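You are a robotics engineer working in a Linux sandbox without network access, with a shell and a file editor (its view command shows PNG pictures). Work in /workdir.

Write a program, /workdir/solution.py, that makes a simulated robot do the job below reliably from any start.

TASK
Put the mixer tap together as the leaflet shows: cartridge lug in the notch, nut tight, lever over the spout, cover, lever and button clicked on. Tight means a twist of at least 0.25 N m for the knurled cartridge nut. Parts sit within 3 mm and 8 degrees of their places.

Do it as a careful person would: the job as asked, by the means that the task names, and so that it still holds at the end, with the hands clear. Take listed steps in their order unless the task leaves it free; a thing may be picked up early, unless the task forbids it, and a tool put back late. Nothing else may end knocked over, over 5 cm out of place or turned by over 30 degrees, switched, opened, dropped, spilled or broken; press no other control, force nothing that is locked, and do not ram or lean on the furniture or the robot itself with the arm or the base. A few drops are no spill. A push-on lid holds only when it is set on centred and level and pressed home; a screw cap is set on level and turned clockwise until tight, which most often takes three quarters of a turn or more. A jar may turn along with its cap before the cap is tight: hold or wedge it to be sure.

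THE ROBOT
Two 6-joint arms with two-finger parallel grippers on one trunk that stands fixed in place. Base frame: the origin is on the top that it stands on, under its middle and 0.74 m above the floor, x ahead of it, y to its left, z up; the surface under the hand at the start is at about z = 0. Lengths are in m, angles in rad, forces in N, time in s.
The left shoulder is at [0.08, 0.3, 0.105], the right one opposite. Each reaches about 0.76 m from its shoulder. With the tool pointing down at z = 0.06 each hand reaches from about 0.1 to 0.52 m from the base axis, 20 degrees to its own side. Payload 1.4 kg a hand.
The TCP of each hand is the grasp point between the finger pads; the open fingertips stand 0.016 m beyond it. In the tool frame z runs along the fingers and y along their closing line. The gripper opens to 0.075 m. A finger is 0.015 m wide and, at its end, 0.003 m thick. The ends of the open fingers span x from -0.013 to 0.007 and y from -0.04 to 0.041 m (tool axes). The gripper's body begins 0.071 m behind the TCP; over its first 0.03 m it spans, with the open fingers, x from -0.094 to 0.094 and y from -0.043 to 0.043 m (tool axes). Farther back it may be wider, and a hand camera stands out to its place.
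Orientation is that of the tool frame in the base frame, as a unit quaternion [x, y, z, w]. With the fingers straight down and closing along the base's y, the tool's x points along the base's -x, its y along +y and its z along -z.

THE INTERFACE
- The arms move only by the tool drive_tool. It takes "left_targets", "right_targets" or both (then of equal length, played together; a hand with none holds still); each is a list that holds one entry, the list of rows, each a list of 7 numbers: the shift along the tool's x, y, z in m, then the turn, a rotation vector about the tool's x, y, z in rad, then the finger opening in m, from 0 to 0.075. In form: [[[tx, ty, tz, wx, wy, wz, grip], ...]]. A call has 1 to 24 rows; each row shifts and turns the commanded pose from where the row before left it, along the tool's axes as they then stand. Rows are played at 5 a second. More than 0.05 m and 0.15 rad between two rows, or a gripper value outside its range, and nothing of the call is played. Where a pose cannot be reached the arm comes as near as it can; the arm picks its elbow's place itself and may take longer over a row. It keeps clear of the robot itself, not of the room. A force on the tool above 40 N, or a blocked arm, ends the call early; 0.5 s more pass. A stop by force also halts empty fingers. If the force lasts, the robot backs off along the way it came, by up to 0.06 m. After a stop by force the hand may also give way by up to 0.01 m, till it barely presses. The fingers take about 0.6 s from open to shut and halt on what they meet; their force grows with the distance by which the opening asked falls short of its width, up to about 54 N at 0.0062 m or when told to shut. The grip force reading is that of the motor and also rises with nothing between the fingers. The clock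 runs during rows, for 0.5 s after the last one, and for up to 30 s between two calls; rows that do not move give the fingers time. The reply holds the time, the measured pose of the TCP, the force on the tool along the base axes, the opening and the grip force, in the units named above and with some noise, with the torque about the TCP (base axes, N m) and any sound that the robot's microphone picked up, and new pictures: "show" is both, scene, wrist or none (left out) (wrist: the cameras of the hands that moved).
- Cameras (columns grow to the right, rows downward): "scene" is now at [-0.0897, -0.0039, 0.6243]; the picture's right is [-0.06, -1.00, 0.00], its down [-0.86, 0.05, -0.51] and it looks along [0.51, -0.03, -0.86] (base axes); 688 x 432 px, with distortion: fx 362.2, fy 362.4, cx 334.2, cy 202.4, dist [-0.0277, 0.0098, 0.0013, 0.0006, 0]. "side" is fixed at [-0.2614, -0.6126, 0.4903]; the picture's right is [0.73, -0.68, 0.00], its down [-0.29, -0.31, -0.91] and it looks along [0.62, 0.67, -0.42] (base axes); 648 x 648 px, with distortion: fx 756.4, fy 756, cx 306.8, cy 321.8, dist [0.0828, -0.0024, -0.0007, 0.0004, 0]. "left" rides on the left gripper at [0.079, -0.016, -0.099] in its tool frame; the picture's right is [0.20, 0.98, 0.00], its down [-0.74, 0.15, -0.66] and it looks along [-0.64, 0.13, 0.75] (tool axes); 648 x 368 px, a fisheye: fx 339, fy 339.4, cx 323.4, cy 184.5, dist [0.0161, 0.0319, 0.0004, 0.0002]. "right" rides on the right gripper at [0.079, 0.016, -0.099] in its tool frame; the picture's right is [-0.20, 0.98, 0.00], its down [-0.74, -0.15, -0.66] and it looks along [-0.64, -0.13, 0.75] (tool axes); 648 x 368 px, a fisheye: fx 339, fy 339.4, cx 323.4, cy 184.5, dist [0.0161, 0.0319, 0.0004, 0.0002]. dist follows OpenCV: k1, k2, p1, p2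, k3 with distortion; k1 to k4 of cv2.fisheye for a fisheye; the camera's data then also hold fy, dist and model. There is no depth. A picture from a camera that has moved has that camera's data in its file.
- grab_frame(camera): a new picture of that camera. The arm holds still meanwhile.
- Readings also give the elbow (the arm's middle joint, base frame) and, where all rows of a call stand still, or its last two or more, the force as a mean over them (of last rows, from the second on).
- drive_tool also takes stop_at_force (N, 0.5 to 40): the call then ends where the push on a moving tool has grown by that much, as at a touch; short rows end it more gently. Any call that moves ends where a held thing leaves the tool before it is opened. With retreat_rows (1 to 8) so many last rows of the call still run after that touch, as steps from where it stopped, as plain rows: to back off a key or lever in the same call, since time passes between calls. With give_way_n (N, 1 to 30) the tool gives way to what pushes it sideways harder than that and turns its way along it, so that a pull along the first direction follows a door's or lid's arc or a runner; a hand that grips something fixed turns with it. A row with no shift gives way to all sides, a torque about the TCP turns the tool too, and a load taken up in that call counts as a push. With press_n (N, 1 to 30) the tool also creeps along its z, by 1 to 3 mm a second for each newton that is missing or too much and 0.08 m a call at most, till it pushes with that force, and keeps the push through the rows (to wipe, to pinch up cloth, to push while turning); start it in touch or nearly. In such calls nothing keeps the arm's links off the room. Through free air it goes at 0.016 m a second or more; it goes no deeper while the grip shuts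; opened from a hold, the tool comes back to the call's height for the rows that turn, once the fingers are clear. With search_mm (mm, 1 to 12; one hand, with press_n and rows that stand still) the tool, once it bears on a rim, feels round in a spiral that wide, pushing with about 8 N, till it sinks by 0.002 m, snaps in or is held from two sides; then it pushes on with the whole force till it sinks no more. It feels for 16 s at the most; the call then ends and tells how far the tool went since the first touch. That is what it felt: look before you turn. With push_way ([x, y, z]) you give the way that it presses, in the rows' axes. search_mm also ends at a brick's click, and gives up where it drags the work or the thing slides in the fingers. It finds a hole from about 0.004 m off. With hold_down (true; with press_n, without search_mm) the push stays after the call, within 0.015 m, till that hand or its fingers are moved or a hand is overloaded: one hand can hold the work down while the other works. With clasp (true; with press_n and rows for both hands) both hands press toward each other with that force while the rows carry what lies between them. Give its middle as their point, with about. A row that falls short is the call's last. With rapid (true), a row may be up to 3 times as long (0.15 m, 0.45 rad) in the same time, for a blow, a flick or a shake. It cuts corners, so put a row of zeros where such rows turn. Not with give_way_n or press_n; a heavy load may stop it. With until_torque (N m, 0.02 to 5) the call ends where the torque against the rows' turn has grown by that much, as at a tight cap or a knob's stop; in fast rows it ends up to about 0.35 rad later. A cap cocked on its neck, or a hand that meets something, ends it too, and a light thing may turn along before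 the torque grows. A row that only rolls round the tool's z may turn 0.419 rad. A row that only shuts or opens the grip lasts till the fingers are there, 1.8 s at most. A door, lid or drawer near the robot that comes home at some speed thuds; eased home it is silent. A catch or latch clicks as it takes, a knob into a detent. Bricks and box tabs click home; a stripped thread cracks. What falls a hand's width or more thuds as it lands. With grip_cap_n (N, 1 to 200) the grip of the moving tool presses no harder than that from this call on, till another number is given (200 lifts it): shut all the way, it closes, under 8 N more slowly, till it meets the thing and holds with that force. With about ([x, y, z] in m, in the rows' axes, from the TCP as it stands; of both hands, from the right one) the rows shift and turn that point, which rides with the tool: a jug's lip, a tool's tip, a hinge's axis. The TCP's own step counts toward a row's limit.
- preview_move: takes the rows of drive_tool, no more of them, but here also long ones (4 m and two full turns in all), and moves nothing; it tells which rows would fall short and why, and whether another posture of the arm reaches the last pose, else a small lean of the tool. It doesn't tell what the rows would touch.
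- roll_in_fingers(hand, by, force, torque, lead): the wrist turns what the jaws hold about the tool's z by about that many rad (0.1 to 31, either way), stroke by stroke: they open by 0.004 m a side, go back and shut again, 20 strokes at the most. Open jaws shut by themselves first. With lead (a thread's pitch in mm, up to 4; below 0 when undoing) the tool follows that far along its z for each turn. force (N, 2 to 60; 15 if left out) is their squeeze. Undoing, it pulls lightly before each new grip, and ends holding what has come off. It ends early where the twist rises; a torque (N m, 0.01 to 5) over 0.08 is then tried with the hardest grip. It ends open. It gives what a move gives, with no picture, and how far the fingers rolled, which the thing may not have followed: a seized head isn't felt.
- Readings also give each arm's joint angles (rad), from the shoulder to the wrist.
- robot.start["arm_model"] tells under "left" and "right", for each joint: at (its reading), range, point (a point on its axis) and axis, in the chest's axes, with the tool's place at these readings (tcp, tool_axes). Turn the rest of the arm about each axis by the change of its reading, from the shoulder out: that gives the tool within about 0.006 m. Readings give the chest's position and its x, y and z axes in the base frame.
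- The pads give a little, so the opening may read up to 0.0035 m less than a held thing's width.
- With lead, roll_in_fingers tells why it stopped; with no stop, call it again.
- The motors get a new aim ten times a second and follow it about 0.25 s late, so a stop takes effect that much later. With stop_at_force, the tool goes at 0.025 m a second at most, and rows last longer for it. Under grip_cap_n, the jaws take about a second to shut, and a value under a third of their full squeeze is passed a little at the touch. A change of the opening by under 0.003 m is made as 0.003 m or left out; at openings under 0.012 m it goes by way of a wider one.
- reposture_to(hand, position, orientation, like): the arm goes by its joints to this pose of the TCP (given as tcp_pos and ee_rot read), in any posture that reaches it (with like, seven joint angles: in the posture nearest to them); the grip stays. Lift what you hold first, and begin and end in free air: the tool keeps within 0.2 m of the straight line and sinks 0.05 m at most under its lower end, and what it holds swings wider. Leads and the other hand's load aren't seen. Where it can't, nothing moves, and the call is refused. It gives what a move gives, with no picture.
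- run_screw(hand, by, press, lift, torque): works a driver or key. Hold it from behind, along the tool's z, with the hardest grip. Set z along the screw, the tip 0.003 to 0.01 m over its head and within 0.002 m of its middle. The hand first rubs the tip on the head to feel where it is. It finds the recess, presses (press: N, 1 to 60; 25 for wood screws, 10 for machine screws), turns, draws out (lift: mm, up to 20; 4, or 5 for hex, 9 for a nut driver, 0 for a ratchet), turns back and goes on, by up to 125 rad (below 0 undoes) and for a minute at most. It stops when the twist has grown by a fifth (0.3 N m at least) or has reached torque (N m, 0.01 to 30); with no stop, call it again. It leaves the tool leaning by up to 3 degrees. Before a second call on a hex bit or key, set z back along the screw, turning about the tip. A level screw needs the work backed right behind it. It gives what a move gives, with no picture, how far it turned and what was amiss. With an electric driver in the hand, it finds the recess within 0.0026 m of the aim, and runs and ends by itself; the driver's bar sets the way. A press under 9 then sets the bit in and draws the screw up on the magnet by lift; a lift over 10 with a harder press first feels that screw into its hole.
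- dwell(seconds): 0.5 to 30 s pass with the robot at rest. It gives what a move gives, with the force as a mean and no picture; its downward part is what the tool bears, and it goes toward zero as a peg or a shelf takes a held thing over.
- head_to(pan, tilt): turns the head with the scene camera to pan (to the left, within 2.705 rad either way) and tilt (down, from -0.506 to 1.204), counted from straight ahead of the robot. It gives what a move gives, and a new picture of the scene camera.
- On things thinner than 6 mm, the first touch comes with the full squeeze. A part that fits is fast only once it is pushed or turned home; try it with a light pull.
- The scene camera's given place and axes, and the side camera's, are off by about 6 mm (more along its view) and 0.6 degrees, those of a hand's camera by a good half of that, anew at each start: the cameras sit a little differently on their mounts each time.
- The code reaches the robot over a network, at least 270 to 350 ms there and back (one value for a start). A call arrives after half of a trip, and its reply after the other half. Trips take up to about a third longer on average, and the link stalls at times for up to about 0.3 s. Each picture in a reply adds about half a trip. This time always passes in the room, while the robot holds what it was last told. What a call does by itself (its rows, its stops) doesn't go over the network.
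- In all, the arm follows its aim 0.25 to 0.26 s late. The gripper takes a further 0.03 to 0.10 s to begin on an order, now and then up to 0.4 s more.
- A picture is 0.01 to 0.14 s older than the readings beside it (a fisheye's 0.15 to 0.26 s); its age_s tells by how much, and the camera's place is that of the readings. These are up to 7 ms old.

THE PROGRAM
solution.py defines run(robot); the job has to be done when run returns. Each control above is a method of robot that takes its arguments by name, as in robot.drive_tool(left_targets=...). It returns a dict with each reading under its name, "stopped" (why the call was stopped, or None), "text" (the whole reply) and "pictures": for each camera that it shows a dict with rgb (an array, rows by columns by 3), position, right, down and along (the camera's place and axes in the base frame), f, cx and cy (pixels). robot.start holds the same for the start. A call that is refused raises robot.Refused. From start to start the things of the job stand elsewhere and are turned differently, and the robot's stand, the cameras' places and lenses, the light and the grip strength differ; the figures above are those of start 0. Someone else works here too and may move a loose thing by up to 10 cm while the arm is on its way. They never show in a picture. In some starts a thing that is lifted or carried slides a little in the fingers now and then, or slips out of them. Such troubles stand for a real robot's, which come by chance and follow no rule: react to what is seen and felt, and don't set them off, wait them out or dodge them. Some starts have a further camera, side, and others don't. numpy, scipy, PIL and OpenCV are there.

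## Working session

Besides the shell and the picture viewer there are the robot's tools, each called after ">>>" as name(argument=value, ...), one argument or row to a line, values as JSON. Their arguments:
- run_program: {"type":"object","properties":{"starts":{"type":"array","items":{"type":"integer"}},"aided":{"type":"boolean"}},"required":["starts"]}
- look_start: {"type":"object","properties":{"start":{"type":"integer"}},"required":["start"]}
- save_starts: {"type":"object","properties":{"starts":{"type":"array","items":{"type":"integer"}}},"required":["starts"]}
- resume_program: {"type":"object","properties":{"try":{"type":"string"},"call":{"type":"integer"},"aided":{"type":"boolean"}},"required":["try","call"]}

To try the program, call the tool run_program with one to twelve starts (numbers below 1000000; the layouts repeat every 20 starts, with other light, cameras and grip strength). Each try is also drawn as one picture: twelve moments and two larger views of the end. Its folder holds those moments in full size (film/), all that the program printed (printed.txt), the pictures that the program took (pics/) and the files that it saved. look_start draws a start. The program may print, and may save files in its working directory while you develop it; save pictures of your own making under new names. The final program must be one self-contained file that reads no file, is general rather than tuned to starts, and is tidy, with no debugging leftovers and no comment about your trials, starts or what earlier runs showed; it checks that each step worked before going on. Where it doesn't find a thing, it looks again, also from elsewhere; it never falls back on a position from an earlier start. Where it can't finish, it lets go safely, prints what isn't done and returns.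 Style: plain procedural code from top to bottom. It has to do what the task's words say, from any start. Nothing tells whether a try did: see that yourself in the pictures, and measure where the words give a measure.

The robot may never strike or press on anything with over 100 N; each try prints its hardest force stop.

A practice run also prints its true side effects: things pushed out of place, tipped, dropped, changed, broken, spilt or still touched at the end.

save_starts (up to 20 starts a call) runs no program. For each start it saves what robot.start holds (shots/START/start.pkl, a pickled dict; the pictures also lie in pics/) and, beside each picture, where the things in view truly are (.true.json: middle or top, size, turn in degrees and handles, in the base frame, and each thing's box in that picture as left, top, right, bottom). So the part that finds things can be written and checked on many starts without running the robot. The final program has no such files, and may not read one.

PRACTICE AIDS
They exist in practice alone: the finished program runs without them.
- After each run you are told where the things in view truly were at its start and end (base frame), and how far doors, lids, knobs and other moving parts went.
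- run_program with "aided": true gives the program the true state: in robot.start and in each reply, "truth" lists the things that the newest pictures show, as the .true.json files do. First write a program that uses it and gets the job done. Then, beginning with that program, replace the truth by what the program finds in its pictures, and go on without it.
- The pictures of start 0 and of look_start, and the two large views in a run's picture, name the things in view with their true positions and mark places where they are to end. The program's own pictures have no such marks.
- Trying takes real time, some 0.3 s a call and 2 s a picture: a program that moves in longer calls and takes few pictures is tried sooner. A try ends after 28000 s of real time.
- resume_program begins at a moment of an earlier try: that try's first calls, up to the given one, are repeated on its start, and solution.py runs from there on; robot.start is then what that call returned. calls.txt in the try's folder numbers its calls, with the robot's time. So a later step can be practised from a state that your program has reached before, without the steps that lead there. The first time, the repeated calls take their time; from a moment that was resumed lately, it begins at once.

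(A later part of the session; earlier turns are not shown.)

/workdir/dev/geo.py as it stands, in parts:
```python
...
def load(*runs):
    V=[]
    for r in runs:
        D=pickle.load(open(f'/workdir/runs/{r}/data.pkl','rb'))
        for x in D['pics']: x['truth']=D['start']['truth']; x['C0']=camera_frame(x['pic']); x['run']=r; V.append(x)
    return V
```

```bash
cd /workdir; cat dev/lib1.py; cat dev/vis0.py
```

```text
import numpy as np, cv2, time, pickle
from scipy.spatial.transform import Rotation as Rot
np.set_printoptions(precision=4, suppress=True, linewidth=200)
DOWN = np.diag([-1.0, 1.0, -1.0])
S = {}
LOG=[]
def Rz(a): return Rot.from_rotvec([0,0,a]).as_matrix()
def Ry(a): return Rot.from_rotvec([0,a,0]).as_matrix()
def Rx(a): return Rot.from_rotvec([a,0,0]).as_matrix()
def wrap(a): return (a+np.pi)%(2*np.pi)-np.pi
BASE={'left':np.array([0.06,0.3,0.105]),'right':np.array([0.06,-0.3,0.105])}
L0,L1,L2,A2,L3,L4,X4=0.02,0.264,np.hypot(0.245,0.06),np.arctan2(0.06,0.245),0.0741,0.1663,0.0439
QLO=np.array([-2.5,-1.536,0.035,-1.536,-1.536,-2.059]); QHI=np.array([2.5,2.059,3.054,1.536,1.536,2.059])
def fk(h,q):
    R=Rz(q[0]); p=BASE[h]+R@[L0,0,0]
    R=R@Ry(q[1]); p=p+R@[0,0,L1]
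    R=R@Ry(q[2]-np.pi/2); p=p+R@[0.245,0,0.06]
    R=R@Ry(q[3]-np.pi/2); p=p+R@[0,0,-L3]
    R=R@Rx(q[4])@Rz(q[5])@DOWN
    return p+R@[X4,0,L4],R
def ik(h,p,R):
    z=R[:,2]; W=p-R@[X4,0,L4]-BASE[h]
    q0=np.arctan2(W[1],W[0]); zl=Rz(-q0)@z
    q4=np.arcsin(np.clip(zl[1],-1,1)); pit=np.arctan2(-zl[0],-zl[2])
    M=(Rz(q0)@Ry(pit)@Rx(q4)).T@R@DOWN
    q5=np.arctan2(M[1,0],M[0,0])
    u=np.hypot(W[0],W[1])-L0+L3*np.sin(pit); v=W[2]+L3*np.cos(pit)
    d=np.hypot(u,v)
    if d>L1+L2: return np.full(6,np.nan)
    q1=np.arctan2(u,v)-np.arccos(np.clip((L1**2+d*d-L2**2)/(2*L1*d),-1,1))
    q2=np.pi-np.arccos(np.clip((L1**2+L2**2-d*d)/(2*L1*L2),-1,1))+A2
    return np.array([q0,q1,q2,pit+np.pi-q1-q2,q4,q5])
def margin(q):
    return -1 if np.isnan(q[0]) else min((q-QLO).min(),(QHI-q).min())
def qread(r,h):
    a=r[h+'_joint angles']; s=-1 if h=='left' else 1
    return np.array([s*a[0],a[1],a[3],a[4],-s*(a[5]-np.pi/2),-s*a[6]])
def pose(r, h):
    return np.array(r[h+'_tcp_pos']), Rot.from_quat(r[h+'_ee_rot']).as_matrix()
def init(robot):
    S['robot']=robot; S['last']=robot.start
    for h in ('left','right'):
        S[h]=list(pose(robot.start,h))+[robot.start[h+'_gripper_width']]
def play(h,poses,g=None,show=None,still=0,quiet=False,**kw):
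    p0,R0,g0=S[h]; g=g0 if g is None else g; rows=[]
    for p,R in poses:
        rows.append([float(x) for x in (*(R0.T@(p-p0)),*Rot.from_matrix(R0.T@R).as_rotvec(),g)]); p0,R0=p,R
    rows+=[[0,0,0,0,0,0,g]]*still
    S[h]=[p0,R0,g]
    while rows:
        a={h+'_targets':[rows[:24]]}; rows=rows[24:]
        if show and not rows: a['show']=show
        r=S['robot'].drive_tool(**a,**kw)
    pm,Rm=pose(r,h)
    if not quiet: print(h,'t',r['time_s'],'cmd',p0,'err',(pm-p0)*1000,'dq',np.degrees(qread(r,h)-ik(h,p0,R0)).round(2),'F',r[h+'_wrist_force'],'w',r[h+'_gripper_width'],r[h+'_grasp_force'],r['stopped'])
    extra=[l for l in r['text'].split('\n') if not l.startswith(('left_','right_','chest','head','time_s'))]
    extra=[l for l in extra if 'joints allow' not in l]
    if extra: print('   !',extra)
    if r['stopped'] or 'out of reach' in r['text']: S[h]=[pm,Rm,g]
    S['last']=r
    LOG.append(dict(h=h,cmd=(p0,R0,g),r={k:v for k,v in r.items() if k!='pictures'}))
    return r
def line(h,p,R,step=0.04,turn=0.13):
    p0,R0,_=S[h]; w=Rot.from_matrix(R0.T@R).as_rotvec()
    n=max(1,int(np.ceil(max(np.linalg.norm(p-p0)/step,np.linalg.norm(w)/turn))))
    return [(p0+(p-p0)*i/n,R0@Rot.from_rotvec(w*i/n).as_matrix()) for i in range(1,n+1)]
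def jline(h,q0,q1):
    for n in range(1,80):
        P=[fk(h,q0+(q1-q0)*i/n) for i in range(n+1)]
        if all(np.linalg.norm(a[0]-b[0])<0.045 and Rot.from_matrix(a[1].T@b[1]).magnitude()<0.14 for a,b in zip(P,P[1:])): return P[1:]
def go(h,p,R=None,g=None,step=0.04,**kw):
    p=np.array(p,float); R=S[h][1] if R is None else R
    P=line(h,p,R,step); m=min(margin(ik(h,*x)) for x in P)
    assert m>0,('unreachable',p,m)
    return play(h,P,g,**kw)
def goq(h,q,g=None,**kw):
    return play(h,jline(h,ik(h,*S[h][:2]),q),g,**kw)
CAM={'left':(np.array([0.079,-0.016,-0.099]),np.array([[0.20,0.98,0],[-0.74,0.15,-0.66],[-0.64,0.13,0.75]]).T),'right':(np.array([0.079,0.016,-0.099]),np.array([[-0.20,0.98,0],[-0.74,-0.15,-0.66],[-0.64,-0.13,0.75]]).T)}
HAND=np.array([[x,y,z] for y in (-0.043,0,0.043) for x,z in ((-0.013,0.016),(0.007,0.016),(-0.02,-0.03),(0.02,-0.03),(-0.045,-0.07),(0.045,-0.07),(-0.045,-0.1),(0.05,-0.1))]+[[0.095,y,z] for y in (-0.035,0.035) for z in (-0.085,-0.12)]+[[0,0,-0.16],[-0.09,0,-0.16],[-0.09,0,-0.25]])
def clearance(p,R,T):
    X=p+HAND@R.T; c=X[:,2]-0.012
    for n,t in T.items():
        if 'tray' in n: continue
        ctr=np.array(t['centre']); top=t['foot_top_z'][1]
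        if 'leaflet' in n:
            d=np.maximum((ctr[0]-0.1+X[:,2]*0.6-X[:,0])*0.85,np.abs(X[:,1]-ctr[1])-0.21)
        else:
            rad=max(t['size'][:2])/2
            if n=='tap body':
                a=np.radians(t['yaw']-90); u=np.array([np.cos(a),np.sin(a)]); Y=X[:,:2]-ctr[:2]; s=Y@u; w=np.abs(Y@[-u[1],u[0]])
                c=np.minimum(c,np.maximum(np.maximum(np.abs(s)-0.09,w-0.08),X[:,2]-0.025))
                c=np.minimum(c,np.maximum(np.maximum(np.abs(s)-0.09,w-0.03),X[:,2]-0.085))
                ctr=ctr-0.03*np.r_[u,0]; rad=0.04
            d=np.maximum(np.hypot(*(X[:,:2]-ctr[:2]).T)-rad,X[:,2]-top)
        c=np.minimum(c,d)
    for b in BASE.values(): c=np.minimum(c,np.hypot(*(X[:,:2]-b[:2]).T)-0.10)
    c=np.minimum(c,np.hypot(*(X[:,:2]-[0.03,0]).T)-0.09)
    return c.min()
def truth(r): return {t['name']:t for t in r['truth']}
PICS=[]
def snap(h,tag):
    r=S['robot'].grab_frame(camera=h); p=r['pictures'][h]
    PICS.append(dict(tag=tag,h=h,pic=p,r={k:v for k,v in S['last'].items() if k!='pictures'},truth=r.get('truth')))
    return p
def save():
    pickle.dump(dict(log=LOG,pics=PICS,start=S['robot'].start),open('data.pkl','wb'))
def views(h,P,T,n,rng,dist=(0.13,0.21),tries=9000):
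    out=[]
    c,A=CAM[h]
    for _ in range(tries):
        az=rng.uniform(-np.pi,np.pi); el=rng.uniform(*((0.15,1.55) if dist[0]<0.2 else (-0.4,0.5))); d=rng.uniform(*dist)
        v=-np.array([np.cos(el)*np.cos(az),np.cos(el)*np.sin(az),np.sin(el)])
        u=A@[rng.uniform(-0.12,0.12),rng.uniform(-0.3,0.1),1]; u/=np.linalg.norm(u)
        R=Rot.from_rotvec(v*rng.uniform(-np.pi,np.pi)).as_matrix()@Rot.align_vectors([v],[u])[0].as_matrix()
        if R[2,2]>-0.4: continue
        p=P-v*d-R@c; q=ik(h,p,R)
        if (dist[0]<0.2 or v[1]>0.5) and margin(q)>0.08 and q[2]<2.2 and clearance(p,R,T)>0.02: out.append((v,q))
    if not out: return []
    sel=[max(out,key=lambda o:-o[0][2])]
    while len(sel)<n: sel.append(max(out,key=lambda o:min(np.linalg.norm(o[0]-s[0]) for s in sel)))
    return [s[1] for s in sel]
def safe(h,q0,q1,T):
    return min(clearance(*fk(h,q0+(q1-q0)*t),T) for t in np.linspace(0,1,20))
def transit(h,q,T,**kw):
    q0=ik(h,*S[h][:2]); rng=np.random.default_rng(0)
    if safe(h,q0,q,T)>0.018: return goq(h,q,**kw)
    best=None
    for i in range(150):
        m=(q0+q)/2+rng.normal(0,0.3,6)+[0,-0.2,-0.2,0,0,0]
        if margin(m)>0.05 and (best is None or np.linalg.norm(m-q)+np.linalg.norm(m-q0)<best[0]) and min(safe(h,q0,m,T),safe(h,m,q,T))>0.018: best=(np.linalg.norm(m-q)+np.linalg.norm(m-q0),m)
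    if best is None: print('no way'); return None
    return play(h,jline(h,q0,best[1])+jline(h,best[1],q),**kw)
import numpy as np, cv2
from scipy.spatial.transform import Rotation as Rot
from scipy.spatial import ConvexHull
np.set_printoptions(precision=4, suppress=True, linewidth=200)

def frame(p=(0,0,0),R=None,yaw=0.0):
    T=np.eye(4); T[:3,3]=p
    T[:3,:3]=cv2.Rodrigues(np.array([0.0,0.0,yaw]))[0] if R is None else R
    return T
def nudge(d): return frame(d[:3],cv2.Rodrigues(np.array(d[3:6],float))[0])
def inv(T): return frame(-T[:3,:3].T@T[:3,3],T[:3,:3].T)
def put(T,X): return X@T[:3,:3].T+T[:3,3]
def camera_frame(pic):
    u,_,v=np.linalg.svd(np.c_[pic['right'],pic['down'],pic['along']])
    return frame(pic['position'],u@v)
def project(pic,X):
    k=pic['dist']; r=np.hypot(X[:,0],X[:,1])+1e-12
    if pic['model']=='fisheye':
        t=np.minimum(np.arctan2(r,X[:,2]),1.6); t2=t*t
        xy=X[:,:2]*(t*(1+t2*(k[0]+t2*(k[1]+t2*(k[2]+t2*k[3]))))/r)[:,None]
    else:
        xy=X[:,:2]/np.maximum(X[:,2],0.5*r)[:,None]; x,y=xy.T; r2=x*x+y*y
        xy=xy*(1+r2*(k[0]+r2*(k[1]+r2*k[4])))[:,None]+np.c_[2*k[2]*x*y+k[3]*(r2+2*x*x),k[2]*(r2+2*y*y)+2*k[3]*x*y]
    return xy*[pic['f'],pic['fy']]+[pic['cx'],pic['cy']]
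def rays(pic,uv):
    K=np.array([[pic['f'],0,pic['cx']],[0,pic['fy'],pic['cy']],[0,0,1.0]]); uv=np.array(uv,float).reshape(-1,1,2)
    xy=(cv2.fisheye.undistortPoints if pic['model']=='fisheye' else cv2.undistortPoints)(uv,K,np.array(pic['dist'],float))[:,0]
    d=np.c_[xy,np.ones(len(xy))]; return d/np.linalg.norm(d,axis=1,keepdims=True)

# edge rows: point(3) tangent(3) outward(3) facing(1) tint(3)
NONE=(0,0,0); GREEN=(-1,1,0); GREY=(-0.7,0,0.7); BRASS=(0.7,0,-0.7); BLUE=(-1,0,1); RED=(1,-1,0)
def edge_rows(P,T,O,facing,tint):
    n=len(P); return np.c_[P,np.broadcast_to(T,(n,3)),np.broadcast_to(O,(n,3)),np.full(n,facing),np.broadcast_to(tint,(n,3))]
def ring(r,z,n=40,x=0.0,y=0.0,facing=0,tint=NONE,arc=(0,2*np.pi)):
    a=arc[0]+(arc[1]-arc[0])*(np.arange(n)+0.5)/n; O=np.c_[np.cos(a),np.sin(a),0*a]
    return edge_rows(O*r+[x,y,z],np.c_[-O[:,1],O[:,0],0*a],O,facing,tint)
def bar(a,b,n,out=(0,0,0),facing=0,tint=NONE):
    a,b=np.array(a,float),np.array(b,float)
    return edge_rows(a+(b-a)*((np.arange(n)+0.5)/n)[:,None],(b-a)/np.linalg.norm(b-a),out,facing,tint)
def oblong(x0,x1,y0,y1,z,cut,n,facing,tint):
    return np.vstack([bar((x0+cut,y0,z),(x1-cut,y0,z),n,(0,-1,0),facing,tint),bar((x0+cut,y1,z),(x1-cut,y1,z),n,(0,1,0),facing,tint),
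                      bar((x0,y0+cut,z),(x0,y1-cut,z),n,(-1,0,0),facing,tint),bar((x1,y0+cut,z),(x1,y1-cut,z),n,(1,0,0),facing,tint)])
def block(corners): return ConvexHull(np.array(corners,float)).equations
def box(x0,x1,y0,y1,z0,z1): return block([(x,y,z) for x in (x0,x1) for y in (y0,y1) for z in (z0,z1)])
def shape(edges=(),walls=(),tubes=(),blocks=()):
    return dict(edges=np.vstack(list(edges)+[np.zeros((0,13))]),walls=list(walls),tubes=list(tubes),blocks=list(blocks))
def outline(sh,eye):
    E=[sh['edges']]
    for x,y,r,z0,z1,n,tint in sh['walls']:
        d=np.hypot(eye[0]-x,eye[1]-y); a=np.arctan2(eye[1]-y,eye[0]-x)
        for s in (-1,1):
            b=a+s*np.arccos(min(r/d,1)); o=np.array([np.cos(b),np.sin(b),0])
            E.append(bar(o*r+[x,y,z0],o*r+[x,y,z1],n,o,0,tint))
    E=np.vstack(E)
    return E, E[:,9]*np.sum(E[:,6:9]*(eye-E[:,:3]),1)>=0
def hidden(sh,X,eye,skin=0.0006):
    D=eye-X; out=np.zeros(len(X),bool)
    for x,y,ri,ro,z0,z1 in sh['tubes']:
        dz=np.where(np.abs(D[:,2])<1e-9,1e-9,D[:,2]); ta,tb=(z0+skin-X[:,2])/dz,(z1-skin-X[:,2])/dz
        P=X[:,:2]-[x,y]; a=np.sum(D[:,:2]**2,1)+1e-12; mid=-np.sum(P*D[:,:2],1)/a; miss=np.sum(P**2,1)-a*mid**2
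        half=np.sqrt(np.maximum((ro-skin)**2-miss,0)/a)
        t0=np.maximum(np.maximum(np.minimum(ta,tb),mid-half),0); t1=np.minimum(np.minimum(np.maximum(ta,tb),mid+half),1)
        half=np.sqrt(np.maximum((ri+skin)**2-miss,0)/a) if ri else -1
        out|=(t1>t0)&((t0<mid-half)|(t1>mid+half))
    for B in sh['blocks']:
        h=X@B[:,:3].T+B[:,3]+skin; v=D@B[:,:3].T; t=-h/np.where(np.abs(v)<1e-12,1e-12,v)
        out|=np.minimum(np.where(v>=0,t,1).min(1),1)>np.maximum(np.where(v<0,t,0).max(1),0)
    return out
def smooth(pic):
    if 'soft' not in pic: pic['soft']=cv2.GaussianBlur(pic['rgb'].astype(np.float32),(0,0),0.7)
    return pic['soft']
def probe(pic,uv,normal,tint,reach):
    """Edge candidates along the normals: their offsets and their strengths."""
    s=np.arange(-reach-3,reach+3.1,0.5); tangent=normal[:,::-1]*[1,-1]; prof=0
    for t in (-1.2,0,1.2):
        m=(uv+t*tangent)[:,None]+s[None,:,None]*normal[:,None]
        prof=prof+cv2.remap(smooth(pic),m.astype(np.float32),None,cv2.INTER_LINEAR,borderMode=cv2.BORDER_REPLICATE)/3
    g=np.linalg.norm(prof[:,2:]-prof[:,:-2],axis=2)
    a,b,c=g[:,4:-6],g[:,5:-5],g[:,6:-4]
    off=s[6:-6]+0.25*np.clip((c-a)/(2*b-a-c+1e-6),-1,1)
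    rel=b/(prof[:,6:-6].mean(2)+40)
    strength=np.where((b>a)&(b>=c),rel**2/(rel**2+0.1**2),0)
    logs=np.log(prof+12); change=np.einsum('nkc,nc->nk',logs[:,1:-11]-logs[:,11:-1],tint)
    gate=np.where(tint.any(1)[:,None],np.clip(change/0.12,0,1),1)
    return off,strength*gate
def lift(pic,Xc):
    uv=project(pic,Xc)
    return uv,np.stack([(project(pic,Xc+1e-5*e)-uv)/1e-5 for e in np.eye(3)],2)
```

```bash
cd /workdir; cat dev/geo.py; cat dev/geo.json; cat dev/sheet.py; cat dev/fing.py
```

```text
exec(open('/workdir/dev/vis0.py').read())
import pickle,json,os,sys
from sheet import tile
G=dict(tx=0.14,ty=0.095,tz=0.011,txb=0.14,tyb=0.095,
 s0=-0.055,s1=0.075,sy=0.08,sz=0.02,ax=0.0345,
 cri=0.018,cro=0.0205,cz=0.112,fr=0.028,fz=0.098,fz0=0.096,br=0.024,footr=0.027,footz=0.024,
 tux=-0.042,tur=0.006,turi=0.004,tuz=0.08,tuz0=0.04,spx=0.124,spw=0.017,spz0=0.07,spz1=0.07,
 nr=0.025,nz=0.024,nri=0.0125,nzi=0.024,nrb=0.025,
 sr=0.017,szz=0.012,sri=0.0065,
 kr=0.0175,kz=0.028,kred=0.01,kr2=0.012,kz2=0.044,ks=0.0045,kz3=0.058,lugx=0.0205,lugw=0.003,lugz0=0.008,lugz1=0.02,
 dr=0.028,dz=0.028,dr2=0.0255,dz2=0.033,dri=0.0135,dz3=0.037,
 lr=0.021,lz=0.021,lr2=0.018,lz2=0.025,pr=0.0035,pz=0.031,bx=0.086,bw=0.011,bz=0.024,bz0=0.016,
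 ur=0.0095,uz=0.009,ur2=0.0078,uz2=0.011,ur3=0.0042,
 rr=0.003,rk=0.007,rz0=0.079,rz1=0.094,rk2=0.005,rz2=0.096,hr=0.0065,hz=0.035)
if os.path.exists('/workdir/dev/geo.json'): G.update(json.load(open('/workdir/dev/geo.json')))
def shapes(G):
    g=type('g',(),G); S={}
    tray=[oblong(-g.tx,g.tx,-g.ty,g.ty,g.tz,0.018,20,-1,GREEN),oblong(-g.txb,g.txb,-g.tyb,g.tyb,0,0.018,20,1,GREEN)]
    S['green cartridge tray']=shape(tray); S['green lever tray']=shape(tray)
    S['tap body']=shape([oblong(g.s0,g.s1,-g.sy,g.sy,g.sz,0.004,16,-1,GREY),oblong(g.s0,g.s1,-g.sy,g.sy,0,0.004,16,1,GREY),oblong(g.s0,g.s1,-g.sy,g.sy,g.sz,0.004,16,1,NONE),
        ring(g.cri,g.cz,arc=(-2.8,2.8)),ring(g.cro,g.cz,arc=(-2.8,2.8)),ring(g.fr,g.fz,facing=-1),ring(g.fr,g.fz0,facing=1),ring(g.footr,g.footz),ring(g.turi,g.tuz,12,g.tux),ring(g.tur,g.tuz,14,g.tux,facing=-1)]
        +[bar((0.03,s*g.spw,g.spz0),(g.spx-0.004,s*g.spw,g.spz1),12) for s in (-1,1)]+[bar((g.spx,-g.spw+0.004,g.spz1),(g.spx,g.spw-0.004,g.spz1),5)],
        [(0,0,g.cro,0.102,0.111,4,NONE),(0,0,g.br,0.028,0.092,12,NONE),(g.tux,0,g.tur,g.tuz0,g.tuz,6,NONE)],
        [(0,0,g.cri,g.cro,0.09,g.cz),(0,0,g.cri,g.fr,g.fz0,g.fz),(0,0,g.cri,g.br,0,g.fz),(g.tux,0,g.turi,g.tur,g.tuz0,g.tuz)],
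        [box(g.s0,g.s1,-g.sy,g.sy,0,g.sz),block([(x,s*g.spw,z-d) for x,z in ((0.02,g.spz0),(g.spx,g.spz1)) for s in (-1,1) for d in (0,0.022)]),box(g.tux,-0.02,-0.003,0.003,0.045,0.07)])
    S['knurled cartridge nut']=shape([ring(g.nr,g.nz,facing=-1),ring(g.nri,g.nzi,24),ring(g.nrb,0,facing=1)],[(0,0,g.nrb,0.002,0.02,5,NONE)],[(0,0,g.nri,g.nr,0,g.nz)])
    S['seal plate']=shape([ring(g.sr,g.szz,facing=-1),ring(g.sri,g.szz,16),ring(g.sr,0,facing=1)],[(0,0,g.sr,0.002,0.01,3,NONE)],[(0,0,g.sri,g.sr,0,g.szz)])
    S['tap cartridge']=shape([ring(g.kr,0,facing=1),ring(g.kr,g.kred,facing=1),ring(g.kr,g.kz),ring(g.kr2,g.kz2,30),oblong(-g.ks,g.ks,-g.ks,g.ks,g.kz3,0.001,3,-1,NONE),oblong(-g.ks,g.ks,-g.ks,g.ks,g.kz2,0.001,3,1,NONE)]
        +[bar((a*g.ks,b*g.ks,g.kz2+0.002),(a*g.ks,b*g.ks,g.kz3-0.002),4) for a in (-1,1) for b in (-1,1)]
        +[bar((-g.lugx,b*g.lugw,g.lugz0+0.001),(-g.lugx,b*g.lugw,g.lugz1-0.001),4) for b in (-1,1)]+[bar((-g.lugx,-0.002,g.lugz0),(-g.lugx,0.002,g.lugz0),3),bar((-g.kr,-0.002,g.lugz1),(-g.kr,0.002,g.lugz1),3)],
        [(0,0,g.kr,0.002,0.026,8,NONE),(0,0,g.kr2,0.03,0.042,4,NONE)],[(0,0,0,g.kr,0,g.kz),(0,0,0,g.kr2,0,g.kz2)],[box(-g.ks,g.ks,-g.ks,g.ks,0.04,g.kz3),box(-g.lugx,0,-g.lugw,g.lugw,g.lugz0,g.lugz1)])
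    S['dome cover']=shape([ring(g.dr,0,facing=1),ring(g.dr,g.dz),ring(g.dr2,g.dz2),ring(g.dri,g.dz3,24)],[(0,0,g.dr,0.002,0.026,6,NONE)],[(0,0,0,g.dr,0,g.dz),(0,0,0,g.dr2,0,g.dz2),(0,0,0,g.dri,0,g.dz3)])
    S['tap lever']=shape([ring(g.lr,0,facing=1),ring(g.lr,g.lz,arc=(0.6,5.68)),ring(g.lr2,g.lz2),ring(g.pr,g.pz,10)]+[bar((0.022,s*g.bw,g.bz),(g.bx-0.005,s*g.bw,g.bz),12) for s in (-1,1)]+[bar((0.022,s*g.bw,g.bz0),(g.bx-0.005,s*g.bw,g.bz0),12,(0,s,0),1) for s in (-1,1)]+[bar((g.bx,-0.007,g.bz),(g.bx,0.007,g.bz),4)],
        [(0,0,g.lr,0.002,0.019,5,NONE),(0,0,g.pr,0.026,0.03,2,NONE)],[(0,0,0,g.lr,0,g.lz),(0,0,0,g.lr2,0,g.lz2),(0,0,0,g.pr,0,g.pz)],[box(0,g.bx,-g.bw,g.bw,g.bz0,g.bz)])
    S['lever button']=shape([ring(g.ur,0,20,facing=1),ring(g.ur,g.uz,20),ring(g.ur2,g.uz2,20),ring(g.ur3,g.uz2,14)],[(0,0,g.ur,0.001,0.008,2,NONE)],[(0,0,0,g.ur,0,g.uz),(0,0,0,g.ur2,0,g.uz2)])
    S['waste rod']=shape([ring(g.rk2,g.rz2,14),ring(g.rk,g.rz0,14,facing=1),ring(g.hr,g.hz,14),ring(g.hr,0,14,facing=1)],[(0,0,g.rr,0.037,0.076,12,NONE),(0,0,g.rk,0.081,0.093,4,NONE),(0,0,g.hr,0.002,0.033,6,NONE)],[(0,0,0,g.rk,g.rz0,g.rz2),(0,0,0,g.hr,0,g.hz),(0,0,0,g.rr,0,0.09)])
    return S
def poses(truth,G):
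    P={}
    for t in truth:
        n=t['name']; yaw=np.radians(t['yaw']-90); c=np.array(t['centre']); c[2]=t['foot_top_z'][0]
        off={'tap body':-G['ax'],'tap lever':-0.0325,'tap cartridge':0.0015}.get(n,0)
        P[n]=frame(c+off*np.array([np.cos(yaw),np.sin(yaw),0]),yaw=yaw)
    return P
FM=np.array([(95,0),(105,30),(135,120),(215,228),(240,228),(255,200),(270,45),(330,40),(345,0),(445,0),(440,60),(412,255),(432,265),(470,215),(602,95),(560,20),(540,0)])
def mask(h):
    m=np.zeros((368,648),np.uint8); cv2.fillPoly(m,[FM],1); m[:12,90:560]=1
    if h=='right': m=m[:,::-1].copy(); m[:45,160:540]=1
    return cv2.dilate(m[::-1,::-1],np.ones((13,13),np.uint8))
MASK={h:mask(h) for h in ('left','right')}
def sample(pic,h,C,S,P,names=None):
    out=[]
    for n in names or S:
        if n not in P: continue
        eye=put(inv(P[n]),C[:3,3]); E,ok=outline(S[n],eye); X=put(P[n],E[:,:3]); Xc=put(inv(C),X); uv=project(pic,Xc); H,W=pic['rgb'].shape[:2]
        ok&=(uv[:,0]>4)&(uv[:,0]<W-5)&(uv[:,1]>4)&(uv[:,1]<H-5)&(np.linalg.norm(Xc,axis=1)<(0.5 if h in MASK else 2))
        if h in MASK: ok[ok]&=MASK[h][uv[ok,1].astype(int),uv[ok,0].astype(int)]==0
        if not ok.any(): continue
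        for m in S:
            if m in P: ok[ok]&=~hidden(S[m],put(inv(P[m]),X[ok]),put(inv(P[m]),C[:3,3]))
        if not ok.any(): continue
        E,Xc=E[ok],Xc[ok]; uv,J=lift(pic,Xc); Rr=C[:3,:3].T@P[n][:3,:3]
        t=np.einsum('nij,nj->ni',J,E[:,3:6]@Rr.T); nrm=t[:,::-1]*[1,-1]/np.linalg.norm(t,axis=1,keepdims=True)
        nrm*=np.where(np.sum(nrm*np.einsum('nij,nj->ni',J,E[:,6:9]@Rr.T),1)<0,-1,1)[:,None]
        Jn=np.einsum('ni,nij->nj',nrm,J)
        out.append(dict(n=n,ok=ok,E=E,uv=uv,nrm=nrm,Jobj=Jn@Rr,Jcam=-np.c_[Jn,np.cross(Xc,Jn)],eye=eye))
    return out
def em(off,st,J,d,sig,out=0.15):
    w=st*np.exp(-0.5*((off-(J@d)[:,None])/sig)**2); W=w.sum(1)
    return (w*off).sum(1)/(W+1e-12),W/(W+out),np.log1p(W/out).sum()
def fitcam(pic,h,C0,S,P,names=None,sd=np.array([0.005]*3+[0.03]*3),C=None,stages=((24,(8,5,3,2)),(6,(2,1.4,1)),(3,(1,0.8)))):
    C=C0 if C is None else C; rng=np.random.default_rng(0)
    for reach,sigs in stages:
        sm=sample(pic,h,C,S,P,names)
        if not sm: return C,0,np.zeros((6,6))
        cat=lambda k:np.vstack([s[k] for s in sm]); off,st=probe(pic,cat('uv'),cat('nrm'),cat('E')[:,10:],reach); J=cat('Jcam')
        D=inv(C0)@C; x=np.r_[D[:3,3],cv2.Rodrigues(D[:3,:3])[0].ravel()]; best=None
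        for k in range(10 if reach>10 else 1):
            d=rng.normal(0,0.6,6)*sd*(k>0)
            for sig in sigs[k%3 if reach>10 else 0:]:
                for it in range(4):
                    y,w,sc=em(off,st,J,d,sig); w=w/(sig**2*2)
                    H=J.T@(J*w[:,None]); d=np.linalg.solve(H+np.diag(sd**-2),J.T@(w*y)-x/sd**2)
            sc-=0.5*np.sum(((x+d)/sd)**2)*2
            if best is None or sc>best[0]: best=(sc,d,H)
        C=C@nudge(best[1])
    return C,best[0]/len(J),best[2]
def draw(pic,h,C,S,P,scale=1.5,names=None):
    im=cv2.resize(pic['rgb'][:,:,::-1],None,fx=scale,fy=scale,interpolation=cv2.INTER_CUBIC)
    for s in sample(pic,h,C,S,P,names):
        for u in s['uv']: cv2.circle(im,tuple((((u+0.5)*scale-0.5)*16).astype(int).tolist()),16,(255,0,255),-1,cv2.LINE_AA,4)
    return im[::-1,::-1].copy() if h in MASK else im
def load(*runs):
    V=[]
    for r in runs:
        D=pickle.load(open(f'/workdir/runs/{r}/data.pkl','rb'))
        for x in D['pics']: x['truth']=D['start']['truth']; x['C0']=camera_frame(x['pic']); x['run']=r; V.append(x)
    return V
{"tx": 0.13863085766815428, "ty": 0.0926785864453326, "tz": 0.011, "txb": 0.13857685125556987, "tyb": 0.09363524890443087, "s0": -0.06473278440046779, "s1": 0.0743208555759631, "sy": 0.07950704074663689, "sz": 0.020622026434819068, "ax": 0.02419597864772472, "cri": 0.018923876746651705, "cro": 0.02104811867677483, "cz": 0.112, "fr": 0.028603664587371378, "fz": 0.10007143914534021, "fz0": 0.09974933293310047, "br": 0.024857008321410693, "footr": 0.027046584355525774, "footz": 0.028482595548089042, "tux": -0.04393418598517536, "tur": 0.00652414636406824, "turi": 0.005130850069597884, "tuz": 0.07185580992988476, "tuz0": 0.04, "spx": 0.11055063564113592, "spw": 0.014203332626022976, "spz0": 0.07415194144742568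, "spz1": 0.08290618431047199, "nr": 0.024909459547710414, "nz": 0.023603681639829815, "nri": 0.012597656775594362, "nzi": 0.024275273638084773, "nrb": 0.02502499700785038, "sr": 0.016714933125834726, "szz": 0.012, "sri": 0.0065440363449836315, "kr": 0.01760322689269756, "kz": 0.02674801331160212, "kred": 0.011543036769874544, "kr2": 0.012205612755620163, "kz2": 0.04110157928306626, "ks": 0.004201766161645804, "kz3": 0.058, "lugx": 0.02030599965878123, "lugw": 0.003274360077884288, "lugz0": 0.009446770774411245, "lugz1": 0.02367941361608323, "dr": 0.028849431985664625, "dz": 0.028664784694760127, "dr2": 0.026209768871345455, "dz2": 0.03334629063862533, "dri": 0.013250509056084657, "dz3": 0.037, "lr": 0.021038951479444852, "lz": 0.021691807727184324, "lr2": 0.01795235291363313, "lz2": 0.02466499083857958, "pr": 0.003894514590111098, "pz": 0.031, "bx": 0.08569290067488185, "bw": 0.009707351731115046, "bz": 0.021329843470583663, "bz0": 0.016181947244679487, "ur": 0.009287581564739307, "uz": 0.009647285275276769, "ur2": 0.007812895590816906, "uz2": 0.011, "ur3": 0.004086985723210987, "rr": 0.002357322584601482, "rk": 0.006705907143803731, "rz0": 0.0797836604827868, "rz1": 0.094, "rk2": 0.004863201553670332, "rz2": 0.096, "hr": 0.007194651909927955, "hz": 0.03443067528472907}import cv2,numpy as np,pickle,sys
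def proj(p,X):
    X=np.atleast_2d(X)-p['position']; c=np.c_[X@p['right'],X@p['down'],X@p['along']]
    k=p['dist']; r=np.hypot(c[:,0],c[:,1])
    if p['model']=='fisheye':
        t=np.arctan2(r,c[:,2]); s=t*(1+k[0]*t**2+k[1]*t**4+k[2]*t**6+k[3]*t**8)/r
    else:
        r2=(r/c[:,2])**2; s=(1+k[0]*r2+k[1]*r2**2)/c[:,2]
    return np.c_[p['cx']+p['f']*s*c[:,0],p['cy']+p['fy']*s*c[:,1]]
def tile(ims,cols):
    ims=list(ims)
    while len(ims)%cols: ims.append(np.zeros_like(ims[0]))
    return np.vstack([np.hstack(ims[i:i+cols]) for i in range(0,len(ims),cols)])
def crop(p,X,half=100,out=400,flip=True):
    u=proj(p,X)[0]; im=p['rgb'][:,:,::-1]; s=out/(2*half)*(-1 if flip else 1)
    M=np.array([[s,0,out/2-s*u[0]],[0,s,out/2-s*u[1]]])
    return cv2.warpAffine(im,M,(out,out),flags=cv2.INTER_CUBIC)
if __name__=='__main__':
    D=pickle.load(open(sys.argv[1]+'/data.pkl','rb')); T={t['name']:t for t in D['start']['truth']}
    ims=[]
    for i,x in enumerate(D['pics']):
        if len(sys.argv)>2 and not any(a in x['tag'] for a in sys.argv[2].split(',')): continue
        X=np.array(T[x['tag']]['centre'])
        if x['tag']=='tap body':
            a=np.radians(T['tap body']['yaw']-90); X=X-0.03*np.array([np.cos(a),np.sin(a),0]); X[2]=0.09
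        im=crop(x['pic'],X,int(sys.argv[3]) if len(sys.argv)>3 else 100)
        cv2.putText(im,str(i),(5,20),0,0.7,(0,255,255),2); cv2.circle(im,(200,200),2,(255,0,255),-1); ims.append(im)
    cv2.imwrite('/workdir/pics/m.png',tile(ims,4))
exec(open('/workdir/dev/geo.py').read()); exec(open('/workdir/dev/lib1.py').read().replace('S = {}',''))
MASK.clear(); DARK=(-0.2,-0.2,-0.2)
F=dict(x0=0.007,z0=0.016,t0=0.0015,x1=0.008,z1=-0.013,t1=0.0055,x2=0.007,z2=-0.047,t2=0.0235,fx0=-0.001,fz0=0.012,fy0=0.0,fx1=-0.013,fz1=-0.015,fy1=0.001,fx2=-0.045,fz2=-0.05,fy2=0.003)
def fing(F,s):
    f=type('f',(),F); o=[(f.x0,s*f.t0,f.z0),(f.x1,s*f.t1,f.z1),(f.x2,s*f.t2,f.z2)]; i=[(f.fx0,s*f.fy0,f.fz0),(f.fx1,s*f.fy1,f.fz1),(f.fx2,s*f.fy2,f.fz2)]
    return shape([bar(o[0],o[1],12,(0,s,0),0,DARK),bar(o[1],o[2],16,(0,s,0),0,DARK),bar(i[0],i[1],10,(0,-s,0),1,DARK),bar(i[1],i[2],14,(0,-s,0),1,DARK),
       bar((f.x0,s*0.0002,f.z0),(f.x0,s*0.001,f.z0),3,(0,0,1),0,DARK)])
V=[]
for s in range(20):
    d=pickle.load(open(f'/workdir/shots/{s}/start.pkl','rb'))
    for h in CAM: V.append(dict(h=h,pics=[(d['pictures'][h],0.075)],C0=inv(frame(*pose(d,h)))@camera_frame(d['pictures'][h])))
D=pickle.load(open('/workdir/runs/006_start0/data.pkl','rb'))
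for k,h in enumerate(CAM): V[k]['pics']=[(p['pic'],p['r'][h+'_gripper_width']) for p in D['pics'] if p['tag']=='own' and p['h']==h]
def SP(F,w):
    S={s:fing(F,s) for s in (1,-1)}
    if w<0.045:
        for s in S: S[s]['edges']=S[s]['edges'][:28]
    return S,{s:frame([0,s*w/2,0]) for s in (1,-1)}
keys=list(F); F0=dict(F); sd=np.array([0.0035]*3+[0.005]*3)
for rnd,sig in enumerate((3,2,1.5,1.2,1,1,0.8,0.8)):
    m=len(keys); HH=np.zeros((m,m)); bb=np.zeros(m); tot=[]
    for v in V:
        pic,w=v['pics'][0]
        if rnd in (0,3): v['C'],sc,_=fitcam(pic,'x',v['C0'],*SP(F,w),sd=sd)
        Jc=[];Jg=[];Y=[];W=[]
        for pic,w in v['pics']:
            S,P=SP(F,w)
            for s in sample(pic,'x',v['C'],S,P):
                off,st=probe(pic,s['uv'],s['nrm'],s['E'][:,10:],8); y,ww,sc=em(off,st,s['Jcam'],np.zeros(6),sig); tot.append(sc/len(y))
                Jg.append(np.array([np.sum((SP({**F,k:F[k]+1e-5},w)[0][s['n']]['edges'][s['ok'],:3]-s['E'][:,:3])/1e-5*s['Jobj'],1) for k in keys]).T); Jc.append(s['Jcam']); Y.append(y); W.append(ww)
        Jc,Jg,y,w=np.vstack(Jc),np.vstack(Jg),np.concatenate(Y),np.concatenate(W)
        D=inv(v['C0'])@v['C']; x=np.r_[D[:3,3],Rot.from_matrix(D[:3,:3]).as_rotvec()]; v['x']=x
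        Hc=Jc.T@(Jc*w[:,None])+np.diag(sd**-2); Hx=Jg.T@(Jc*w[:,None]); bc=Jc.T@(w*y)-x/sd**2; v['t']=(Hc,Hx,bc)
        HH+=Jg.T@(Jg*w[:,None])-Hx@np.linalg.solve(Hc,Hx.T); bb+=Jg.T@(w*y)-Hx@np.linalg.solve(Hc,bc)
    s2=np.array([0.0001 if k in('x0','z0') else 0.004 for k in keys]); d=np.linalg.solve(HH+np.diag(s2**-2),bb-np.array([F[k]-F0[k] for k in keys])/s2**2)
    for j,k in enumerate(keys): F[k]+=d[j]
    for v in V: Hc,Hx,bc=v['t']; v['C']=v['C']@nudge(np.linalg.solve(Hc,bc-Hx.T@d))
    print(rnd,np.mean(tot),np.min(tot))
print({k:round(1000*float(x),1) for k,x in F.items()})
X=np.array([np.r_[(v['C']-v['C0'])[:3,3]*1000,np.degrees(v['x'][3:])] for v in V]); print(X[:4].round(1)); print(X[::2].mean(0),X[1::2].mean(0),X.std(0),np.abs(X).max(0))
cv2.imwrite('/workdir/pics/m.png',tile([draw(v['pics'][k][0],'x',v['C'],*SP(F,v['pics'][k][1]),scale=1.3)[::-1,::-1][:380] for v,k in ((V[0],0),(V[1],1),(V[6],0),(V[9],0))],2))
```

View /workdir/start0/pics/000_scene.png

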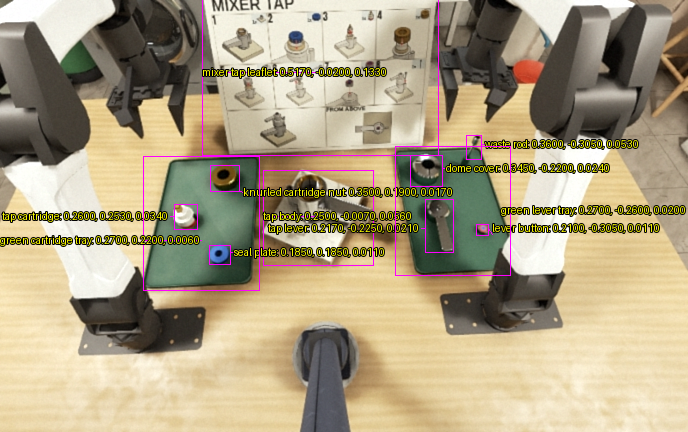

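View /workdir/start0/pics/000_side.png

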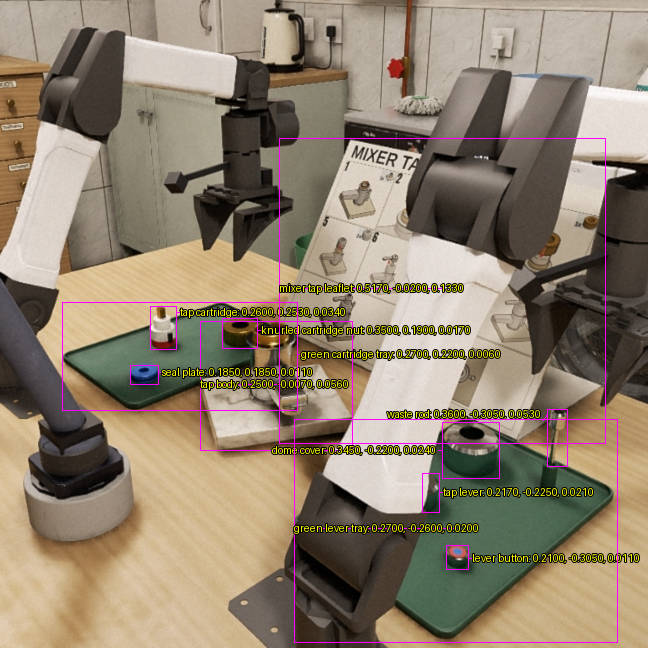

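```bash
cd /workdir; python3 -c "
import pickle
d=pickle.load(open('shots/0/start.pkl','rb'))
print(d.keys())
for k,v in d.items():
    if k not in ('pictures','arm_model','text'): print(k,v)
print({k:(v if k!='rgb' else v.shape) for k,v in d['pictures']['left'].items()})
"; cat shots/0/pics/000_scene.true.json | head -80; ls shots/0/pics; cat dev/e3.py; cat dev/kerr.py; cat dev/plot.py
```

```text
dict_keys(['stopped', 'text', 'time_s', 'left_tcp_pos', 'left_ee_rot', 'left_wrist_force', 'left_ft_torque', 'left_gripper_width', 'left_grasp_force', 'left_joint angles', 'left_elbow', 'right_tcp_pos', 'right_ee_rot', 'right_wrist_force', 'right_ft_torque', 'right_gripper_width', 'right_grasp_force', 'right_joint angles', 'right_elbow', 'chest position', 'chest axes', 'head pan, tilt', 'pictures', 'arm_model'])
stopped None
time_s 0.0
left_tcp_pos [0.3983, 0.2932, 0.113]
left_ee_rot [-0.004, 1.0, -0.008, -0.004]
left_wrist_force [0.3, 0.2, 0.3]
left_ft_torque [-0.01, 0.0, -0.01]
left_gripper_width 0.075
left_grasp_force 0.1
left_joint angles [0.009, 0.44, 0.0, 1.337, 1.374, 1.555, 0.019]
left_elbow [0.1921, 0.2989, 0.3439]
right_tcp_pos [0.3993, -0.2937, 0.1214]
right_ee_rot [0.003, 1.0, 0.007, -0.008]
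right_wrist_force [-0.3, 0.3, 0.0]
right_ft_torque [0.01, -0.03, -0.02]
right_gripper_width 0.075
right_grasp_force 0.1
right_joint angles [0.009, 0.452, 0.0, 1.285, 1.419, 1.555, 0.016]
right_elbow [0.1951, -0.2992, 0.3419]
chest position [-0.0001, 0.0001, 0.1049]
chest axes [[1.0, 0.0, 0.0], [0.0, 1.0, 0.0], [0.0, 0.0, 1.0]]
head pan, tilt [-0.056, 1.037]
{'position': array([0.3209, 0.2783, 0.213 ]), 'right': array([-0.2113,  0.9773, -0.012 ]), 'down': array([0.744 , 0.1689, 0.6465]), 'along': array([ 0.6338,  0.1277, -0.7628]), 'f': 339.0, 'cx': 323.4, 'cy': 184.5, 'fy': 339.4, 'dist': array([0.0161, 0.0319, 0.0004, 0.0002]), 'model': 'fisheye', 'age_s': 0.213, 'rgb': (368, 648, 3)}
{"time_s": 0.0, "things": [{"name": "tap body", "centre": [0.25, -0.007, 0.056], "size": [0.16, 0.179, 0.112], "yaw": -28.0, "tilt": 0, "foot_top_z": [0.0, 0.112], "box": [263, 170, 373, 265]}, {"name": "seal plate", "centre": [0.185, 0.185, 0.011], "size": [0.034, 0.034, 0.012], "yaw": -90.0, "tilt": 0, "foot_top_z": [0.005, 0.017], "box": [209, 245, 230, 264]}, {"name": "tap cartridge", "centre": [0.26, 0.253, 0.034], "size": [0.035, 0.038, 0.058], "yaw": -180.0, "tilt": 0, "foot_top_z": [0.005, 0.063], "box": [174, 204, 197, 229]}, {"name": "waste rod", "centre": [0.36, -0.305, 0.053], "size": [0.014, 0.014, 0.096], "yaw": -90.0, "tilt": 0, "foot_top_z": [0.005, 0.101], "box": [466, 135, 481, 159]}, {"name": "knurled cartridge nut", "centre": [0.35, 0.19, 0.017], "size": [0.05, 0.05, 0.024], "yaw": -90.0, "tilt": 0, "foot_top_z": [0.005, 0.029], "box": [210, 165, 239, 191]}, {"name": "dome cover", "centre": [0.345, -0.22, 0.024], "size": [0.056, 0.056, 0.037], "yaw": -90.0, "tilt": 0, "foot_top_z": [0.005, 0.042], "box": [410, 155, 442, 186]}, {"name": "tap lever", "centre": [0.217, -0.225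, 0.021], "size": [0.042, 0.107, 0.031], "yaw": -90.0, "tilt": 0, "foot_top_z": [0.005, 0.036], "box": [425, 199, 453, 252]}, {"name": "lever button", "centre": [0.21, -0.305, 0.011], "size": [0.019, 0.019, 0.011], "yaw": -90.0, "tilt": 0, "foot_top_z": [0.005, 0.016], "box": [476, 224, 488, 235]}, {"name": "green lever tray", "centre": [0.27, -0.26, 0.02], "size": [0.19, 0.28, 0.04], "yaw": -90.0, "tilt": 0, "foot_top_z": [0.0, 0.04], "box": [395, 146, 510, 275]}, {"name": "green cartridge tray", "centre": [0.27, 0.22, 0.006], "size": [0.19, 0.28, 0.011], "yaw": -90.0, "tilt": 0, "foot_top_z": [0.0, 0.011], "box": [143, 156, 259, 290]}, {"name": "mixer tap leaflet", "centre": [0.517, -0.02, 0.133], "size": [0.42, 0.193, 0.265], "yaw": -90.0, "tilt": 0, "foot_top_z": [0.0, 0.265], "box": [202, -10, 438, 155]}]}000_left.json
000_left.png
000_left.true.json
000_right.json
000_right.png
000_right.true.json
000_scene.json
000_scene.png
000_scene.true.json
000_side.json
000_side.png
000_side.true.json
def run(robot):
    init(robot); T=truth(robot.start); rng=np.random.default_rng(1)
    h='left'; Rl=Rz(-0.9)@Ry(-0.5)@DOWN; P=np.array([0.27,0.08,0.24])
    go(h,[0.33,0.2,0.2],Rz(-0.4)@Ry(-0.5)@DOWN); go(h,P,Rl,still=2)
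    goq('right',np.array([0,0.3,1.1,1.2,0,0]))
    for q in views('right',P-0.03*Rl[:,2],T,5,rng,dist=(0.23,0.26),tries=5000):
        if transit('right',q,T,still=2): snap('right','other')
    transit('right',np.array([0,0.3,1.3,1.3,0,0]),T)
    P=np.array([0.3,0.0,0.18]); r=go(h,P,Rl,still=2)
    out=[]
    for n in (1,2):
      for rep in range(2):
        for a in np.arange(0.8,3.01,0.2):
          for s in (1,-1):
            q=qread(r,h); A=np.radians(a)*np.array([0.45,1,-1,1,1,1])*s
            r=play(h,[fk(h,q+A)]*n+[fk(h,q)],quiet=True)
            out.append((n,A,qread(r,h)-q))
    pickle.dump(out,open('pulse.pkl','wb'))
    out=[]; q0=ik(h,P,Rl); sg=np.array([1,1,1,-1,1,1])
    for k in range(24):
        qt=q0+np.radians(rng.uniform(-0.5,0.5,6))
        r=play(h,[fk(h,qt-np.radians(a)*sg*np.array([0.5,1,1,1,1,1])) for a in ((3,3,1.5,0) if k<12 else (3,3,2.25,1.5,0.75,0))],quiet=True); out.append(np.degrees(qread(r,h)-qt))
    print(np.array(out).round(2))
    save()
exec(open('/workdir/dev/geo.py').read()); S_=None
exec(open('/workdir/dev/lib1.py').read())
V=load('005_start0')+load('004_start0')[:9]; B=pickle.load(open('ba.pkl','rb'))
logs={r:pickle.load(open(f'/workdir/runs/{r}/data.pkl','rb'))['log'] for r in ('005_start0','004_start0')}
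def tw(D): return np.r_[D[:3,3],cv2.Rodrigues(D[:3,:3])[0].ravel()]
for h in ('left','right'):
    rows=[]
    for v,(C,H,sc) in zip(V,B):
        if v['h']!=h or sc<1.2: continue
        q=qread(v['r'],h); l=[l for l in logs[v['run']] if l['r']['time_s']==v['r']['time_s']][0]; lag=q-ik(h,*l['cmd'][:2])
        M=inv(frame(*fk(h,q)))@v['C0']
        J=np.array([tw(inv(v['C0'])@frame(*fk(h,q+1e-3*e))@M)/1e-3 for e in np.eye(6)]).T
        p,R=fk(h,q); com=p+R@[0.03,0,-0.14]
        # gravity torque ~ d(height of hand)/dq
        g=np.array([((lambda a:a[0]+a[1]@[0.03,0,-0.14])(fk(h,q+1e-5*e))[2]-com[2])/1e-5 for e in np.eye(6)])
        rows.append((tw(inv(v['C0'])@C),J,q,lag,g,H))
    print(h,len(rows),np.array([np.sqrt(np.diag(np.linalg.inv(r[5]+np.eye(6)))) for r in rows]).mean(0)*([1000]*3+[57]*3))
    dead=np.radians([.35,.8,.8,.8,.85,.95])
    for name,f in dict(mount=lambda J,q,l,g:np.eye(6),offs=lambda J,q,l,g:np.c_[np.eye(6),J],back=lambda J,q,l,g:np.c_[np.eye(6),J,J*np.clip(l/dead,-1,1)],
        grav=lambda J,q,l,g:np.c_[np.eye(6),J,J*g/0.2],both=lambda J,q,l,g:np.c_[np.eye(6),J,J*np.clip(l/dead,-1,1),J*g/0.2],
        gain=lambda J,q,l,g:np.c_[np.eye(6),J,J*np.clip(l/dead,-1,1),J*g/0.2,J*(q-[0,.4,1.4,1,0,0])],
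        ecc=lambda J,q,l,g:np.c_[np.eye(6),J,J*np.clip(l/dead,-1,1),J*g/0.2,J*np.sin(q),J*np.cos(q)]).items():
        W=np.array([1/0.0005]*3+[1/0.002]*3); A=np.vstack([f(*r[1:5])*W[:,None] for r in rows]); b=np.concatenate([r[0]*W for r in rows])
        sd=np.r_[[0.003]*3,[0.006]*3,[0.03]*(A.shape[1]-6)]
        x=np.linalg.solve(A.T@A+np.diag(sd**-2),A.T@b); res=((b-A@x).reshape(-1,6)/W)
        print(name,res.std(0)*([1000]*3+[57.3]*3))
        if name in('both','gain','back'): print('   ',x[:3]*1000,np.degrees(x[3:6]),'\n',np.degrees(x[6:]).reshape(-1,6).round(2))
import cv2,numpy as np
COL=[(200,0,0),(0,140,0),(0,0,220),(160,0,160),(0,150,180),(80,80,80),(160,160,0)]
def plot(xs,ys,title='',w=480,h=300,dots=True):
    im=np.full((h,w,3),255,np.uint8); ys=[np.array(y,float) for y in ys]
    xs=[np.array(x,float) for x in xs] if isinstance(xs,list) and np.ndim(xs[0]) else [np.array(xs,float)]*len(ys)
    x0,x1=min(np.nanmin(x) for x in xs),max(np.nanmax(x) for x in xs); y0,y1=min(np.nanmin(y) for y in ys),max(np.nanmax(y) for y in ys)
    f=lambda x,y:(int(50+(x-x0)/(x1-x0+1e-12)*(w-60)),int(h-20-(y-y0)/(y1-y0+1e-12)*(h-40)))
    for t in np.linspace(0,1,5):
        y=y0+t*(y1-y0); x=x0+t*(x1-x0); cv2.line(im,f(x0,y),f(x1,y),(225,)*3); cv2.line(im,f(x,y0),f(x,y1),(225,)*3)
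        cv2.putText(im,f'{y:.3g}',(0,f(x0,y)[1]+4),0,0.4,(0,0,0)); cv2.putText(im,f'{x:.3g}',(f(x,y0)[0]-20,h-4),0,0.4,(0,0,0))
    for k,(x,y) in enumerate(zip(xs,ys)):
        P=[f(a,b) for a,b in zip(x,y) if np.isfinite(a+b)]
        cv2.polylines(im,[np.array(P)],False,COL[k%7],1,cv2.LINE_AA)
        if dots:
            for p in P: cv2.circle(im,p,2,COL[k%7],-1)
    cv2.putText(im,title,(60,13),0,0.5,(0,0,0)); return im
```

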